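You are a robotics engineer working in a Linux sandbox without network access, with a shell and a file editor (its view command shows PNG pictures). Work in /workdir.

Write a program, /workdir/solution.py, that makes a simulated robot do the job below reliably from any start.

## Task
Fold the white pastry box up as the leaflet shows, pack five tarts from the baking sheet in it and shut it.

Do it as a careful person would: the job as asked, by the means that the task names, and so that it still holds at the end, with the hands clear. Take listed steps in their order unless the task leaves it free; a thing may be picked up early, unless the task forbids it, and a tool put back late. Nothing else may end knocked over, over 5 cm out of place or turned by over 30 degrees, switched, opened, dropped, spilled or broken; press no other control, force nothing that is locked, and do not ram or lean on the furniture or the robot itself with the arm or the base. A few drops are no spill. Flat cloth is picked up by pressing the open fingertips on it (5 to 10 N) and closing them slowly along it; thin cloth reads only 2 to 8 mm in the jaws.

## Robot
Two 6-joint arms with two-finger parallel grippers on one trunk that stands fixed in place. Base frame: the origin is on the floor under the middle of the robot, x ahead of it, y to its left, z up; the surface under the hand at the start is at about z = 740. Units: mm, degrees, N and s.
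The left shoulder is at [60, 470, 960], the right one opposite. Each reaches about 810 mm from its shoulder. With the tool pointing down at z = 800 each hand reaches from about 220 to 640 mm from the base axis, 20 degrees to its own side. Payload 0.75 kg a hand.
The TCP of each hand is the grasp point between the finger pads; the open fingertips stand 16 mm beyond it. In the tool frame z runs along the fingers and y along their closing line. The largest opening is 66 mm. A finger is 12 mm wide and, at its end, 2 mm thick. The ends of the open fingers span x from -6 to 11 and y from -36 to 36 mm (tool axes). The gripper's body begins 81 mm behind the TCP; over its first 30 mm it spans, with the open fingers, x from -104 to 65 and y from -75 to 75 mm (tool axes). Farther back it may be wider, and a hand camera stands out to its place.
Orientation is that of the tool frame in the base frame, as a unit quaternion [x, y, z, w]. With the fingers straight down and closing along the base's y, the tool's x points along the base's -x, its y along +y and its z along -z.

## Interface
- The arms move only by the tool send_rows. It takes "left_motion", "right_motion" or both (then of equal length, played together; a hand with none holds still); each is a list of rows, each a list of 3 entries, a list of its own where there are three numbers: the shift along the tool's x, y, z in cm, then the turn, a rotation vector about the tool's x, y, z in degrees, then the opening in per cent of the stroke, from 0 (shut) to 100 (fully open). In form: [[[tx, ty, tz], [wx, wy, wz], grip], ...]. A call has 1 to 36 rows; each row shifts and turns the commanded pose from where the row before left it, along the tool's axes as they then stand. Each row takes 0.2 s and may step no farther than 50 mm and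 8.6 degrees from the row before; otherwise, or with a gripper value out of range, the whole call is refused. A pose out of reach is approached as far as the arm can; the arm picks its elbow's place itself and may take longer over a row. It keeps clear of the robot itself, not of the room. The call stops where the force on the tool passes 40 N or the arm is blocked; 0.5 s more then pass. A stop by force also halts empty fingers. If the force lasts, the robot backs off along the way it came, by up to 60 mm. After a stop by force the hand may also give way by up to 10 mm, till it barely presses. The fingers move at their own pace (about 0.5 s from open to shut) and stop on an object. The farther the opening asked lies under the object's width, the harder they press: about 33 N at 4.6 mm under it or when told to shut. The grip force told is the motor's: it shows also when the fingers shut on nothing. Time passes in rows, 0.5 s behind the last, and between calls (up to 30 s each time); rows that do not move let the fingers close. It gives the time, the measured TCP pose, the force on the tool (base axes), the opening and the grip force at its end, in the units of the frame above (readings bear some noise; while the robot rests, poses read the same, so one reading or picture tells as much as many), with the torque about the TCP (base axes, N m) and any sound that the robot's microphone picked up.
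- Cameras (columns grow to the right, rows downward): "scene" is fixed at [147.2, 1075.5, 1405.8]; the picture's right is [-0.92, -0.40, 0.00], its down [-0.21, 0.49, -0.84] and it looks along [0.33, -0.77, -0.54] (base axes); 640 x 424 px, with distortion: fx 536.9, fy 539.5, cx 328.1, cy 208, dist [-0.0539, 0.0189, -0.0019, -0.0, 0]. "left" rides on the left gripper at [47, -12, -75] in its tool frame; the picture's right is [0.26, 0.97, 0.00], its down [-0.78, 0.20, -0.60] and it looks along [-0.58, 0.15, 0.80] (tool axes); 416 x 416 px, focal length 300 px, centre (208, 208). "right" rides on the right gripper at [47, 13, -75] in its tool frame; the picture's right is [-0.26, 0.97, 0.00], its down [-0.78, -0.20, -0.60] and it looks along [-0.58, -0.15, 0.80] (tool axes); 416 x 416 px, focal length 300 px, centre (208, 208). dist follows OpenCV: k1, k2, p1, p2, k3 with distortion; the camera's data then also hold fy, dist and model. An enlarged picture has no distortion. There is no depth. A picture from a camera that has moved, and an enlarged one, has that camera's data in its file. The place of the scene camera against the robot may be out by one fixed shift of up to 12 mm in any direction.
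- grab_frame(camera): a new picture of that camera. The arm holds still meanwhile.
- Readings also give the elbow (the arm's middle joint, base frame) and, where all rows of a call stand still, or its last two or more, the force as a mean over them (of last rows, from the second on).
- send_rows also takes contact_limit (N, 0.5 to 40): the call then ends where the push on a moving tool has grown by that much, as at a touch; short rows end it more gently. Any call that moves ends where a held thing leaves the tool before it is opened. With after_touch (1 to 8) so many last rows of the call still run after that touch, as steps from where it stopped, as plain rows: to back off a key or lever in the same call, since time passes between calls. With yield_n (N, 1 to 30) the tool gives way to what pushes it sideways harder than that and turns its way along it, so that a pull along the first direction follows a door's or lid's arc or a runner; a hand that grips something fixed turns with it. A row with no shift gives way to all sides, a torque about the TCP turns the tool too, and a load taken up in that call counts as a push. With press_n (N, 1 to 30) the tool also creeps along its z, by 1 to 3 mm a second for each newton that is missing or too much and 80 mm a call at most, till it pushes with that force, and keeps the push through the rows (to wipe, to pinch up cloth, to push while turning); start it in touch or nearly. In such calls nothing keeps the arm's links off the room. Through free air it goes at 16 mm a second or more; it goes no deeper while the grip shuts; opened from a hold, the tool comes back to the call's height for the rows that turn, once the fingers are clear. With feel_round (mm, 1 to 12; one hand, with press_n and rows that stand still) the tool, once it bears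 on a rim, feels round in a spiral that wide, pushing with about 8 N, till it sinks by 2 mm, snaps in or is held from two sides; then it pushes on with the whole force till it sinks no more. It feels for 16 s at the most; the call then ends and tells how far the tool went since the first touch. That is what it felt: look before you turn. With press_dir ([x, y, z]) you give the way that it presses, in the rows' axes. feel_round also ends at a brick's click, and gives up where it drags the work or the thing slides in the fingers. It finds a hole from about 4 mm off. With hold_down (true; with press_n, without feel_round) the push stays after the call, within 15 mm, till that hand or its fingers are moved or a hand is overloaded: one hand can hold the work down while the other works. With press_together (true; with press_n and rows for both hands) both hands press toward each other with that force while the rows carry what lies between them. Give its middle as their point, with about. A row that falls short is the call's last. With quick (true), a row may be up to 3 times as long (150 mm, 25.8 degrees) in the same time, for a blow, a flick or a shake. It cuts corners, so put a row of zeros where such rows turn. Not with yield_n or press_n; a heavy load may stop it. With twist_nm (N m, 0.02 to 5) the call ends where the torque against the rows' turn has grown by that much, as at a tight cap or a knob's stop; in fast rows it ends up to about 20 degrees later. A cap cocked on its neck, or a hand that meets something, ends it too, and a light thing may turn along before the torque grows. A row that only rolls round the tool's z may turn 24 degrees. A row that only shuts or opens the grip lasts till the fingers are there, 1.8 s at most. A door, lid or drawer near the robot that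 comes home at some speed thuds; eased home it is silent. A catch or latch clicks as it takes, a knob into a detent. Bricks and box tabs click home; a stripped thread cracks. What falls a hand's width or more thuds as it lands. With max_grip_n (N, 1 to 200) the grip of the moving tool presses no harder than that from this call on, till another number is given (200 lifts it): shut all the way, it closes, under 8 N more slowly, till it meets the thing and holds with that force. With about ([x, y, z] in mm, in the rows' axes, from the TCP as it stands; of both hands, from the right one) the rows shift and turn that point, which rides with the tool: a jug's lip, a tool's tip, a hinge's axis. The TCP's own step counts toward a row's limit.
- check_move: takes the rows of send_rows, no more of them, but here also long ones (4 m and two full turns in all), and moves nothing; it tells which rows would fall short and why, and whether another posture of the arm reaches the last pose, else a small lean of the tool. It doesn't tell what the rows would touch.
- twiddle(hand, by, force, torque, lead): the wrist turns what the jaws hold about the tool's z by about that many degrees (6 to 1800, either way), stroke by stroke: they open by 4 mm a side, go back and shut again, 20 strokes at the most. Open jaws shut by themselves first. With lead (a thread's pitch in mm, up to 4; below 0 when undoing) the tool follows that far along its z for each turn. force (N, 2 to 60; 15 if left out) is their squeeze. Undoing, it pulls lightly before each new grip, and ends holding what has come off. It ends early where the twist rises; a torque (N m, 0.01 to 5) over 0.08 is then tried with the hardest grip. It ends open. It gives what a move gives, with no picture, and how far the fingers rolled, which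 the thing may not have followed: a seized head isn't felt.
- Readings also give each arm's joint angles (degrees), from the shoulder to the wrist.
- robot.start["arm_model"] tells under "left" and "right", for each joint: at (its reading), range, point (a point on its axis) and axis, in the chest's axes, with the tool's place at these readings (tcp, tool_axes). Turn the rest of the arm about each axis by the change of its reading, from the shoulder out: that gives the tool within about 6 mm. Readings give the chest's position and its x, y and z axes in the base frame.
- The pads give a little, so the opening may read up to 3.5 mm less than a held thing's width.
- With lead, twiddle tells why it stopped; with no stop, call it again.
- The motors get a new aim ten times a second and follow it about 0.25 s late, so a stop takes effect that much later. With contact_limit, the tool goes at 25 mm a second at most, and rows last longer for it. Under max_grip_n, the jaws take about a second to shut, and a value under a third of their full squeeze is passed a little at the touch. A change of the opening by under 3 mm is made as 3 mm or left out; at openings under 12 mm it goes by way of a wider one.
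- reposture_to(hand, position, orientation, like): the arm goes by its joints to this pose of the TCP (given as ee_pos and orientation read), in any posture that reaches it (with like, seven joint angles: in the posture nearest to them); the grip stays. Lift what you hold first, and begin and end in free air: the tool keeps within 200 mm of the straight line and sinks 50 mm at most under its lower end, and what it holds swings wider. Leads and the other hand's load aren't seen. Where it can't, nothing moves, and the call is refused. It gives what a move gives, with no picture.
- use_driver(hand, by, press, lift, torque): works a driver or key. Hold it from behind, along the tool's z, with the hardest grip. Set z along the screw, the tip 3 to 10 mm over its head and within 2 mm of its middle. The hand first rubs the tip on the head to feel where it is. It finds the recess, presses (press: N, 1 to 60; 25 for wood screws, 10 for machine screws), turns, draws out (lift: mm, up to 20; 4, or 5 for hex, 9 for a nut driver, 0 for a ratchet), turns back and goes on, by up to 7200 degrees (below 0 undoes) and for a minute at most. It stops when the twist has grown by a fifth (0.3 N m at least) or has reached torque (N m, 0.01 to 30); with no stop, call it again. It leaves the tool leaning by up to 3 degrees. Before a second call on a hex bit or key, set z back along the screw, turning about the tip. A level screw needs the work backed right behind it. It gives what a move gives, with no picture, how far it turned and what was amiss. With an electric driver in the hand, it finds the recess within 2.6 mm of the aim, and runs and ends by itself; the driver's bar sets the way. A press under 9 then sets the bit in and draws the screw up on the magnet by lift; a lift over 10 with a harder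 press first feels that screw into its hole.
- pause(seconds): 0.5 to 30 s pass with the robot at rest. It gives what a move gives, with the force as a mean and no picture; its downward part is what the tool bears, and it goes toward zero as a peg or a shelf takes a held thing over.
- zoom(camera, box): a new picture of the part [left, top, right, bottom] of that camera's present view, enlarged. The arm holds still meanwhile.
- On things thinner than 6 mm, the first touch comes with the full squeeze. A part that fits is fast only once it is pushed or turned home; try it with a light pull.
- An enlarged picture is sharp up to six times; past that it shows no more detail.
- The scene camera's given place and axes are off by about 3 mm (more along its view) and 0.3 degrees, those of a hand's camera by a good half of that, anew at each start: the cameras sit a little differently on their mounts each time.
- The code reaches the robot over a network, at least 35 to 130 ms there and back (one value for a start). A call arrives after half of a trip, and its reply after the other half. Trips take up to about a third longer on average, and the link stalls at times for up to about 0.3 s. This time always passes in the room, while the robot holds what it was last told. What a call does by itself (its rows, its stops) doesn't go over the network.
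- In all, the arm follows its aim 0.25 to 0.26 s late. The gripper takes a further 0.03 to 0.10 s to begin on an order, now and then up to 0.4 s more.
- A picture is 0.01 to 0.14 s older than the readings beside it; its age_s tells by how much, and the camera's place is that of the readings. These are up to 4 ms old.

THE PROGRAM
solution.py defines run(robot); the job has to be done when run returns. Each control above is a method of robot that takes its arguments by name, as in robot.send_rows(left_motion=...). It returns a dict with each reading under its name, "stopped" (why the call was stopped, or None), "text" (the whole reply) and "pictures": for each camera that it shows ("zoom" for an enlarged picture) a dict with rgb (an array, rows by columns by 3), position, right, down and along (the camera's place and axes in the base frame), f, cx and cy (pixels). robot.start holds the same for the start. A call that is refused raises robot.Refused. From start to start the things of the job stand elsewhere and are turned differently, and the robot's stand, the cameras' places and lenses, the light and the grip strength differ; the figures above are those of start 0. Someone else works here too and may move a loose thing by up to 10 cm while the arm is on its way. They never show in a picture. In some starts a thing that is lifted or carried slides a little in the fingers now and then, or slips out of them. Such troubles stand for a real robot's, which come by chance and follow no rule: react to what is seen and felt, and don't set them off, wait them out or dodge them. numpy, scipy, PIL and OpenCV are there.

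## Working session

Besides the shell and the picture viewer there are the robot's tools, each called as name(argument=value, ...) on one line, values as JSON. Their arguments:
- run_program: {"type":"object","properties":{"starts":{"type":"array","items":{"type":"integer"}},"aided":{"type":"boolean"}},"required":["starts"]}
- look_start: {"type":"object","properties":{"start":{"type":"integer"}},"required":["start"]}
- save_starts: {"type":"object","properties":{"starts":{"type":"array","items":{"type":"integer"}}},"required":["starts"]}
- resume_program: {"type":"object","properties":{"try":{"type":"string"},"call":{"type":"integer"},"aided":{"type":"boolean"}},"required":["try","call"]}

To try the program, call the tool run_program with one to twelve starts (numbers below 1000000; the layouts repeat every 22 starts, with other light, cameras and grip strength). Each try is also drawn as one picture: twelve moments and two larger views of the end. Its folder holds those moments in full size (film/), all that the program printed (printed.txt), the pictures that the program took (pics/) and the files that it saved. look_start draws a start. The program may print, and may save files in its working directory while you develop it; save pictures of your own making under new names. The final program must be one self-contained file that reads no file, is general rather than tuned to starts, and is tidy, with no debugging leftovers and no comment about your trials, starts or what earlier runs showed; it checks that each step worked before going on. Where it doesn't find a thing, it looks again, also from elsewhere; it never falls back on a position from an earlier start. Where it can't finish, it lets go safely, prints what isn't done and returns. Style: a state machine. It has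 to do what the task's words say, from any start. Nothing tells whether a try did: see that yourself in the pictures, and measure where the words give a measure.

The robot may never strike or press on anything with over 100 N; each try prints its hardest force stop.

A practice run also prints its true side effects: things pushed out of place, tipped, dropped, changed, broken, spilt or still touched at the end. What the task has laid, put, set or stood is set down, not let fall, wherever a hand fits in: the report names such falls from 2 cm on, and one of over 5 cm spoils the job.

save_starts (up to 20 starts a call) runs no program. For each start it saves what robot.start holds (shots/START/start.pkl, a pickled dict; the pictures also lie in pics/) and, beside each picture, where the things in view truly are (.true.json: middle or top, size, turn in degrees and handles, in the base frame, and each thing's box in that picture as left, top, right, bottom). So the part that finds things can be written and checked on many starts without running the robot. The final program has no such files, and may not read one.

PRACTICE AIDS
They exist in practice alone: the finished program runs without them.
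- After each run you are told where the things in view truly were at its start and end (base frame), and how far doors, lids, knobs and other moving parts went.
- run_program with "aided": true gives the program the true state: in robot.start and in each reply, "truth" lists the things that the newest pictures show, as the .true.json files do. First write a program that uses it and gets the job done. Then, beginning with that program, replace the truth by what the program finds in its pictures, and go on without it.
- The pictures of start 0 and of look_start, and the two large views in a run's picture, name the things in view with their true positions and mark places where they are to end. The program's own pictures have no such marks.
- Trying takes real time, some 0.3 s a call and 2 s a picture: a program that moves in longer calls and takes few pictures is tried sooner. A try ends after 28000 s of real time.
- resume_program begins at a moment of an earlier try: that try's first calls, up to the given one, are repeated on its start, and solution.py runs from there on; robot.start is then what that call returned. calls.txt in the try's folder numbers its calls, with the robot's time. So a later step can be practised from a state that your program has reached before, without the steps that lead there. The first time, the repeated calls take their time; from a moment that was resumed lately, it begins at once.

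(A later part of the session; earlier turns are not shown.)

```bash
cd /workdir && ls && wc -l src/* dev/*.py | tail -40
```

```text
__pycache__
dev
pics
runs
shots
solution.py
src
start0
     9 dev/e23.py
     9 dev/e24.py
     5 dev/e25.py
    13 dev/e26.py
     9 dev/e27.py
    21 dev/e28.py
     5 dev/e29.py
    35 dev/e3.py
    23 dev/e4.py
    19 dev/e5.py
    11 dev/e6.py
    25 dev/e7.py
    16 dev/e8.py
    26 dev/e9.py
    45 dev/fold.py
    16 dev/geo.py
   129 dev/h.py
    71 dev/k0.py
    15 dev/l.py
    11 dev/lay.py
    20 dev/lay2.py
    24 dev/lay3.py
     8 dev/m1.py
    20 dev/mont.py
    62 dev/old_flap.py
    77 dev/old_moves.py
    44 dev/old_shut.py
    16 dev/s.py
    11 dev/sheet.py
    15 dev/stitch.py
    15 dev/sv.py
    11 dev/t1.py
    10 dev/tele.py
    13 dev/tl.py
    20 dev/top.py
    12 dev/top2.py
    10 dev/top3.py
   126 dev/v0.py
    12 dev/where.py
  3161 total
```

```bash
cd /workdir && cat src/a_geometry.py src/c_rig.py
```

```text
"""Fold the pastry box, pack five tarts in it and shut it.

Lengths are in mm and crease angles in degrees. The box frame lies in the middle of the floor panel:
u points to the lid, v to the left, w up.
"""
import cv2
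import numpy as np
from scipy.spatial.transform import Rotation

TABLE = 740.0
HANDS = ('left', 'right')
SIGN = {'left': 1, 'right': -1}
OTHER = {'left': 'right', 'right': 'left'}


# ---------------------------------------------------------------- geometry

def unit(degrees):
    return np.array([np.cos(np.radians(degrees)), np.sin(np.radians(degrees))])


def bearing(vector):
    return np.degrees(np.arctan2(vector[1], vector[0]))


def wrapped(degrees):
    return (degrees + 180) % 360 - 180


def rot(vector):
    return Rotation.from_rotvec(vector).as_matrix()


def rotvec(matrix):
    return Rotation.from_matrix(matrix).as_rotvec()


def rx(degrees):
    return rot([np.radians(degrees), 0, 0])


def ry(degrees):
    return rot([0, np.radians(degrees), 0])


def rz(degrees):
    return rot([0, 0, np.radians(degrees)])


def pose(place=(0, 0, 0), turn=np.eye(3)):
    T = np.eye(4)
    T[:3, :3], T[:3, 3] = turn, place
    return T


def inv(T):
    return pose(-T[:3, :3].T @ T[:3, 3], T[:3, :3].T)


def apply(T, points):
    return np.asarray(points, float) @ T[:3, :3].T + T[:3, 3]


def from_twist(x):
    return pose(x[:3], rot(x[3:6]))


def to_twist(T):
    return np.r_[T[:3, 3], rotvec(T[:3, :3])]


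def from_axes(place, x, y, z):
    return pose(place, Rotation.from_matrix(np.array([x, y, z], float).T).as_matrix())


def tool(yaw=0, lean=0, toward=0):
    """Fingers down and turned by yaw, then leaning so that they point toward the given bearing."""
    return rz(toward) @ ry(-lean) @ rz(yaw - toward) @ np.diag([-1.0, 1, -1])


def between(A, B, mm, degrees, least=1):
    """Even steps from pose A (left out) to pose B."""
    shift, turn = B[:3, 3] - A[:3, 3], rotvec(A[:3, :3].T @ B[:3, :3])
    n = int(np.ceil(max(1, least, np.linalg.norm(shift) / mm, np.degrees(np.linalg.norm(turn)) / degrees)))
    return [pose(A[:3, 3] + shift * k / n, A[:3, :3] @ rot(turn * k / n)) for k in range(1, n + 1)]


class Kinematics:
    """One arm's joints, as its motors read them."""
    JOINTS = [0, 1, 3, 4, 5, 6]

    def __init__(self, model, chest):
        self.home = np.radians(model['at'])[self.JOINTS]
        self.limits = np.radians(model['range'])[self.JOINTS]
        self.points = np.array(model['point'])[self.JOINTS] + chest
        axes = np.array(model['axis'])[self.JOINTS]
        self.axes = axes / np.linalg.norm(axes, axis=1)[:, None]
        self.tcp = from_axes(np.array(model['tcp']) + chest, *model['tool_axes'])

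    def chain(self, q):
        """The tool's pose, with each joint's place and axis."""
        T, points, axes = np.eye(4), [], []
        for point, axis, R in zip(self.points, self.axes, rot(self.axes * (q - self.home)[:, None])):
            points.append(apply(T, point))
            axes.append(T[:3, :3] @ axis)
            T = T @ pose(point - R @ point, R)
        return T @ self.tcp, np.array(points), np.array(axes)

    def forward(self, q):
        return self.chain(q)[0]

    def jacobian(self, q):
        T, points, axes = self.chain(q)
        return T, np.vstack([np.cross(axes, T[:3, 3] - points).T, axes.T])

    def inverse(self, goal, q):
        """The joint angles nearest to q that reach the goal, and by how much they miss it."""
        weight = np.array([1, 1, 1, 200, 200, 200.0])
        for _ in range(30):
            T, J = self.jacobian(q)
            miss = np.r_[goal[:3, 3] - T[:3, 3], rotvec(goal[:3, :3] @ T[:3, :3].T)] * weight
            if np.linalg.norm(miss) < 0.03:
                break
            J = J * weight[:, None]
            step = np.linalg.solve(J.T @ J + 25 * np.eye(6), J.T @ miss)
            q = np.clip(q + step * min(1, 0.4 / np.abs(step).max()), *self.limits.T)
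        return q, np.linalg.norm(miss)


# ---------------------------------------------------------------- the blank

def mirrored(outline):
    return [(u, -v) for u, v in outline[::-1]]


def whole(half):
    return half + mirrored(half)


HALF_CARD = 1.5
SIDE = [(71, 99), (71, 144), (-71, 144), (-71, 99)]
FRONT_EAR = [(-71, 102.3), (-71, 142.4), (-109.5, 142.4), (-129.3, 132.4), (-129.3, 102.3)]
BACK_EAR = [(71, 142.4), (71, 102.3), (123.5, 102.3), (123.5, 132.4), (103.5, 142.4)]
WING = [(250.2, 94.5), (236.4, 131.2), (166.7, 131.2), (152, 124), (140.5, 116.5), (132.4, 109), (127.5, 101),
        (125.7, 94.5)]
INNER = [(-126, 96.5), (-168.8, 93.7), (-168.8, 71.5), (-171.8, 70), (-171.8, 38.7), (-168.8, 37)]
SLOT = [(-69.5, 36.3), (-69.5, 72.8), (-65, 72.8), (-65, 36.3)]
# name: the panel it hangs on, a point of its crease, the crease's axis, its outline in the flat blank
PANELS = {
    'floor': (None, (0, 0), (1, 0), whole([(74, 99), (-74, 99)])),
    'sideL': ('floor', (0, 99), (1, 0), SIDE),
    'sideR': ('floor', (0, -99), (-1, 0), mirrored(SIDE)),
    'earFL': ('sideL', (-71, 0), (0, 1), FRONT_EAR),
    'earFR': ('sideR', (-71, 0), (0, 1), mirrored(FRONT_EAR)),
    'earBL': ('sideL', (71, 0), (0, -1), BACK_EAR),
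    'earBR': ('sideR', (71, 0), (0, -1), mirrored(BACK_EAR)),
    'front': ('floor', (-74, 0), (0, 1), whole([(-74, 100.5), (-119, 100.5)])),
    'top': ('front', (-119, 0), (0, 1), whole([(-119, 96.5), (-126, 96.5)])),
    'inner': ('top', (-126, 0), (0, 1), whole(INNER)),
    'back': ('floor', (74, 0), (0, -1), whole([(119.5, 99.2), (74, 99.2)])),
    'lid': ('back', (119.5, 0), (0, -1), whole([(257, 94.5), (119.5, 94.5)])),
    'flap': ('lid', (257, 0), (0, -1), whole([(294.2, 77.6), (257, 89)])),
    'wingL': ('lid', (0, 94.5), (1, 0), WING),
    'wingR': ('lid', (0, -94.5), (-1, 0), mirrored(WING)),
}
INDEX = {name: i for i, name in enumerate(PANELS)}
PARENT = [INDEX.get(panel[0], -1) for panel in PANELS.values()]
PIVOTS = np.array([panel[1] + (0,) for panel in PANELS.values()], float)
AXES = np.array([panel[2] + (0,) for panel in PANELS.values()], float)
MASK_ORIGIN = (180, 150)


def blank_tables():
    """Which creases carry each panel, each panel's mask, and samples of all outlines.

    A sample holds its panel, its place, its tangent, its outward normal and the panel across a crease (or -1).
    """
    carried = np.zeros((len(PANELS), len(PANELS)), bool)
    masks = np.zeros((len(PANELS), 300, 480), np.uint8)
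    for i, panel in enumerate(PANELS.values()):
        cv2.fillPoly(masks[i], [np.int32((np.array(panel[3]) + MASK_ORIGIN) * 16)], 1, shift=4)
        if i:
            carried[i] = carried[PARENT[i]]
            carried[i, i] = True
    samples = []
    for i, panel in enumerate(PANELS.values()):
        joined = [j for j in range(len(PANELS)) if PARENT[j] == i or PARENT[i] == j]
        for loop in [panel[3]] + ([] if i else [SLOT, mirrored(SLOT)]):
            for a, b in zip(np.array(loop, float), np.roll(loop, -1, 0)):
                length = np.linalg.norm(b - a)
                tangent, count = (b - a) / length, int(length / 4)
                outward = np.array([tangent[1], -tangent[0]])
                for k in range(count):
                    place = a + (b - a) * (k + 0.5) / count
                    col, row = np.round(place + 1.2 * outward + MASK_ORIGIN).astype(int)
                    across = [j for j in joined if masks[j, row, col]] + [-1]
                    samples.append([i, *place, *tangent, *outward, across[0]])
    return carried, masks, np.array(samples)


CARRIED, MASKS, SAMPLES = blank_tables()


def panel_frames(angles):
    """Each panel's move from the flat blank to its folded place, in the box frame."""
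    turns = rot(AXES * np.radians(angles)[:, None])
    frames = [np.eye(4)]
    for i in range(1, len(PANELS)):
        frames.append(frames[PARENT[i]] @ pose(PIVOTS[i] - turns[i] @ PIVOTS[i], turns[i]))
    return np.array(frames)


def hidden(frames, eye, points, owners):
    """Which points some panel other than their own hides from the eye."""
    result = np.zeros(len(points), bool)
    for i, frame in enumerate(frames):
        local, e = apply(inv(frame), points), apply(inv(frame), eye)
        for w in (-1.2, 1.2):
            t = (w - local[:, 2]) / (e[2] - local[:, 2] + 1e-9)
            hit = local[:, :2] + t[:, None] * (e[:2] - local[:, :2]) + MASK_ORIGIN
            near = (t > 0.006) & (t < 1) & (owners != i) & (hit > 0).all(1) & (hit < (479, 299)).all(1)
            col, row = np.round(hit[near]).astype(int).T
            result[near] |= MASKS[i, row, col] > 0
    return result


def visible_edges(angles, eye):
    """Outline samples that the eye sees: panel, place, tangent, outward normal, and whether the edge is cut."""
    frames = panel_frames(angles)
    panel, across = SAMPLES[:, 0].astype(int), SAMPLES[:, 7].astype(int)
    height = np.einsum('ki,ki->k', frames[:, :3, 2], eye - frames[:, :3, 3])
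    face = np.sign(height)
    crease, bend = across >= 0, angles[np.maximum(panel, across)]
    shared = crease & (face[panel] == face[across])
    inset = shared * face[panel] * HALF_CARD * np.tan(np.radians(np.clip(bend, -90, 90)) / 2)
    flat = np.c_[SAMPLES[:, 1:3] - SAMPLES[:, 5:7] * inset[:, None], face[panel] * HALF_CARD]
    R = frames[panel, :3, :3]
    points = np.einsum('nij,nj->ni', R, flat) + frames[panel, :3, 3]
    keep = ~crease | ((np.abs(bend) > 35) & (~shared | (panel > across)))
    keep &= np.abs(height[panel]) > 0.1 * np.linalg.norm(eye - points, axis=1)
    keep[keep] = ~hidden(frames, eye, points[keep], panel[keep])
    tangent = np.einsum('nij,nj->ni', R[:, :, :2], SAMPLES[:, 3:5])
    outward = np.einsum('nij,nj->ni', R[:, :, :2], SAMPLES[:, 5:7])
    return panel[keep], points[keep], tangent[keep], outward[keep], ~crease[keep]


# ---------------------------------------------------------------- moving and looking

FULL_GAP = 66.0
TIP_X, TIP_Z, TIP_THICKNESS = 2.0, 16.0, 2.5
TIP = np.array([TIP_X, 0, TIP_Z])
FIRM = 12.0


class Trouble(Exception):
    """A step cannot go on as planned."""


class Arm:
    """What one arm was last told, and where its motors stand.

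    The joints are soft: each lags by a sag and by a drag against its last motion, and both grow with the lever
    that the hand's weight has on it.
    """
    SAG, SAG_PER_MM = np.radians([-0.05, 0.65, -0.23, 0.05, 0, -0.1]), np.radians([0, 39, 5, 50, 41, 0]) / 1e4
    DRAG, DRAG_PER_MM = np.radians([0.13, -0.16, 0.06, 0.17, 0.17, 0.13]), np.radians([0, 22, 13, 0, 0, 0]) / 1e4
    STIFFNESS = 1000 * np.array([75, 265, 240, 60, 50, 15.0])

    def __init__(self, kinematics):
        self.kinematics, self.q = kinematics, kinematics.home.copy()
        self.opening = self.gap = FULL_GAP
        self.restart(kinematics.tcp)

    def restart(self, aim):
        self.aim, self.goal, self.led = aim, self.q, self.q
        self.slack, self.trim, self.wrench = np.zeros(6), np.zeros(6), np.zeros(6)

    def row_to(self, q, wrench, opening):
        """The row that brings the joints to q while the tool exerts this force and moment."""
        T, J = self.kinematics.jacobian(q)
        lever = J.T @ np.r_[0, 0, 1, np.cross(-100 * T[:3, 2], (0, 0, 1))]
        self.trim = self.trim * np.exp(-np.abs(q - self.goal).max() / 1.5)
        led = q + J.T @ wrench / self.STIFFNESS + self.trim
        if max(wrench[2], self.wrench[2]) > -FIRM:
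            self.slack = np.clip(self.slack + (led - self.led) / np.radians(0.12), -1, 1)
        drag = np.maximum(self.DRAG + self.DRAG_PER_MM * np.abs(lever), 0)
        aim = self.kinematics.forward(led + self.SAG + self.SAG_PER_MM * lever + self.slack * drag)
        step = to_twist(inv(self.aim) @ aim)
        step /= max(1, np.linalg.norm(step[:3]) / 49, np.degrees(np.linalg.norm(step[3:])) / 8.5)
        self.goal, self.led, self.aim, self.wrench, self.opening = q, led, self.aim @ from_twist(step), wrench, opening
        return [(step[:3] / 10).tolist(), np.degrees(step[3:]).tolist(), float(100 * opening / FULL_GAP)]


class Stop:
    """A point of a hand's way: the tool's pose, its opening, and the push that it exerts at a point of the tool."""

    def __init__(self, place, opening=None, push=(0, 0, 0), at=TIP, moment=(0, 0, 0)):
        self.place, self.opening = place, opening
        self.wrench = np.r_[push, np.cross(place[:3, :3] @ at, push) + moment]


class Rig:
    """The robot, moved in true poses: the belief's calibration turns them into the motors' terms."""

    def __init__(self, robot):
        self.robot, self.belief = robot, Belief(robot.start)
        self.arms = {hand: Arm(self.belief.arms[hand]) for hand in HANDS}
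        self.reply, self.heard, self.scene = robot.start, '', View('scene', robot.start['pictures']['scene'])

    def told(self, hand):
        return pose(self.reply[hand + '_ee_pos'], Rotation.from_quat(self.reply[hand + '_orientation']).as_matrix())

    def read(self, reply):
        self.reply = reply
        self.heard += ''.join(line for line in reply['text'].splitlines() if line.startswith('heard'))
        for hand, arm in self.arms.items():
            near = np.radians(reply[hand + '_joint angles'])[Kinematics.JOINTS]
            arm.q, arm.gap = arm.kinematics.inverse(self.told(hand), near)[0], reply[hand + '_finger_gap']

    def at(self, hand):
        return self.belief.tool_pose(hand, self.arms[hand].q)

    def bound_for(self, hand):
        return self.belief.tool_pose(hand, self.arms[hand].goal)

    def posture(self, hand, place):
        """The joint angles for a pose, with the wrist the usual way round."""
        here = place[:2, 3] - (60, 470 * SIGN[hand])
        for forearm, roll in ((0, 0), (0, 120), (0, -120), (70, -60), (-70, 60), (70, 90), (-70, -90)):
            q, miss = self.belief.joints_for(hand, place, np.radians([-bearing(here), 30, 90, forearm, 55, roll]))
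            if miss < 2 and q[4] > 0:
                return q
        raise Trouble(f'the {hand} hand does not reach {place[:3, 3].round()}')

    def swing(self, hand, place):
        """Let the robot find its way through free air. This also fixes the commanded pose, which rows only add to."""
        arm, q = self.arms[hand], self.posture(hand, place)
        aim = arm.kinematics.forward(q)
        self.read(self.robot.reposture_to(hand=hand, position=aim[:3, 3].tolist(),
                                          orientation=Rotation.from_matrix(aim[:3, :3]).as_quat().tolist(),
                                          like=np.insert(np.degrees(q), 2, 0).tolist()))
        arm.restart(aim)

    def travel(self, places, opening=None, **options):
        """Bring the hands through free air to these poses, turning all joints evenly."""
        plans = {}
        for hand, place in places.items():
            arm, end = self.arms[hand], self.posture(hand, place)
            way = [arm.kinematics.forward(q) for q in np.linspace(arm.goal, end, 9)]
            count = 8 * max(len(between(a, b, 0.42, 0.075)) for a, b in zip(way, way[1:])) // 100 + 1
            plans[hand] = [(q, np.zeros(6), arm.opening if opening is None else opening)
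                           for q in np.linspace(arm.goal, end, count + 1)[1:]]
        self.play(plans, **options)

    def plan(self, hand, stops, mm=35, degrees=7):
        """Joint angles, wrench and opening for each row of the way through these stops."""
        arm = self.arms[hand]
        rows, q, place, wrench, opening = [], arm.goal, self.bound_for(hand), arm.wrench, arm.opening
        for stop in stops:
            stop = stop if isinstance(stop, Stop) else Stop(stop)
            change, widen = stop.wrench - wrench, 0 if stop.opening is None else stop.opening - opening
            steps = between(place, stop.place, mm, degrees, np.linalg.norm(change[:3]) / 3)
            for k, step in enumerate(steps, 1):
                q, miss = self.belief.joints_for(hand, step, q)
                if miss > 2:
                    raise Trouble(f'the {hand} hand does not reach {step[:3, 3].round()}')
                rows.append((q, wrench + change * k / len(steps), opening + widen * k / len(steps)))
            place, wrench, opening = stop.place, stop.wrench, opening + widen
        return rows

    def play(self, plans, **options):
        """Play the hands' plans together; a shorter one waits at its end."""
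        length = max(map(len, plans.values()))
        for first in range(0, length, 36):
            motions = {hand + '_motion': [self.arms[hand].row_to(*rows[min(k, len(rows) - 1)])
                                          for k in range(first, min(first + 36, length))]
                       for hand, rows in plans.items()}
            self.read(self.robot.send_rows(**motions, **options))
            if self.reply['stopped']:
                for hand, arm in self.arms.items():
                    arm.restart(self.told(hand))
                raise Trouble(f"a move was stopped: {self.reply['stopped']}")

    def move(self, hand, *stops, mm=35, degrees=7, **options):
        self.play({hand: self.plan(hand, stops, mm, degrees)}, **options)

    def together(self, ways, mm=35, degrees=7, **options):
        self.play({hand: self.plan(hand, stops, mm, degrees) for hand, stops in ways.items()}, **options)

    def settle(self, *hands, mm=1.5):
        """In free air: correct the aim till the fingertips are this near to their goal."""
        for _ in range(3):
            off = {hand: self.arms[hand] for hand in hands
                   if np.linalg.norm(apply(self.at(hand), TIP) - apply(self.bound_for(hand), TIP)) > mm}
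            if not off:
                return
            for arm in off.values():
                arm.trim = arm.trim + 0.7 * np.clip(arm.goal - arm.q, -0.03, 0.03)
            self.play({hand: [(arm.goal, arm.wrench, arm.opening)] for hand, arm in off.items()})

    def grip(self, hands, opening, rows=1, **options):
        self.play({hand: [(self.arms[hand].goal, self.arms[hand].wrench, opening)] * rows for hand in hands}, **options)

    def wait(self, seconds):
        self.read(self.robot.pause(seconds=seconds))

    def view(self, camera):
        view = View(camera, self.robot.grab_frame(camera=camera)['pictures'][camera], self.belief.mounts.get(camera))
        if camera not in HANDS:
            return view, None
        arm = self.arms[camera]
        return view, arm.kinematics.inverse(view.told @ inv(self.belief.mounts[camera]), arm.q)[0]

    def close_up(self, target, radius):
        """An enlarged picture from the scene camera of a ball round this point."""
        place = apply(inv(self.belief.camera_pose(self.scene, None)), target)
        half = radius * self.scene.focal[0] / place[2] * self.scene.size / self.scene.size[0]
        middle = np.clip(self.scene.pixels(place), half, self.scene.size - half)
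        reply = self.robot.zoom(camera='scene', box=np.r_[middle - half, middle + half].astype(int).tolist())
        return View('scene', reply['pictures']['zoom']), None

    def look(self, camera):
        """Take a picture and learn from it. Tells whether the box was made out."""
        return self.belief.survey([self.view(camera)]) > 0

    def viewpoint(self, hand, turn, target, distance):
        """The tool pose from which the hand's camera has the target over the fingertips, or the nearest in reach."""
        mount = self.belief.mounts[hand]
        ray = mount[:3, :3] @ np.array([0, -0.2, 1])
        place = pose(target - turn @ (mount[:3, 3] + distance * ray / np.linalg.norm(ray)), turn)
        while np.linalg.norm(apply(place, (0, 0, -200)) - (60, 470 * SIGN[hand], 960)) > 595:
            place = pose((*10 * unit(bearing((60, 470 * SIGN[hand]) - place[:2, 3])), 0)) @ place
        return place
```

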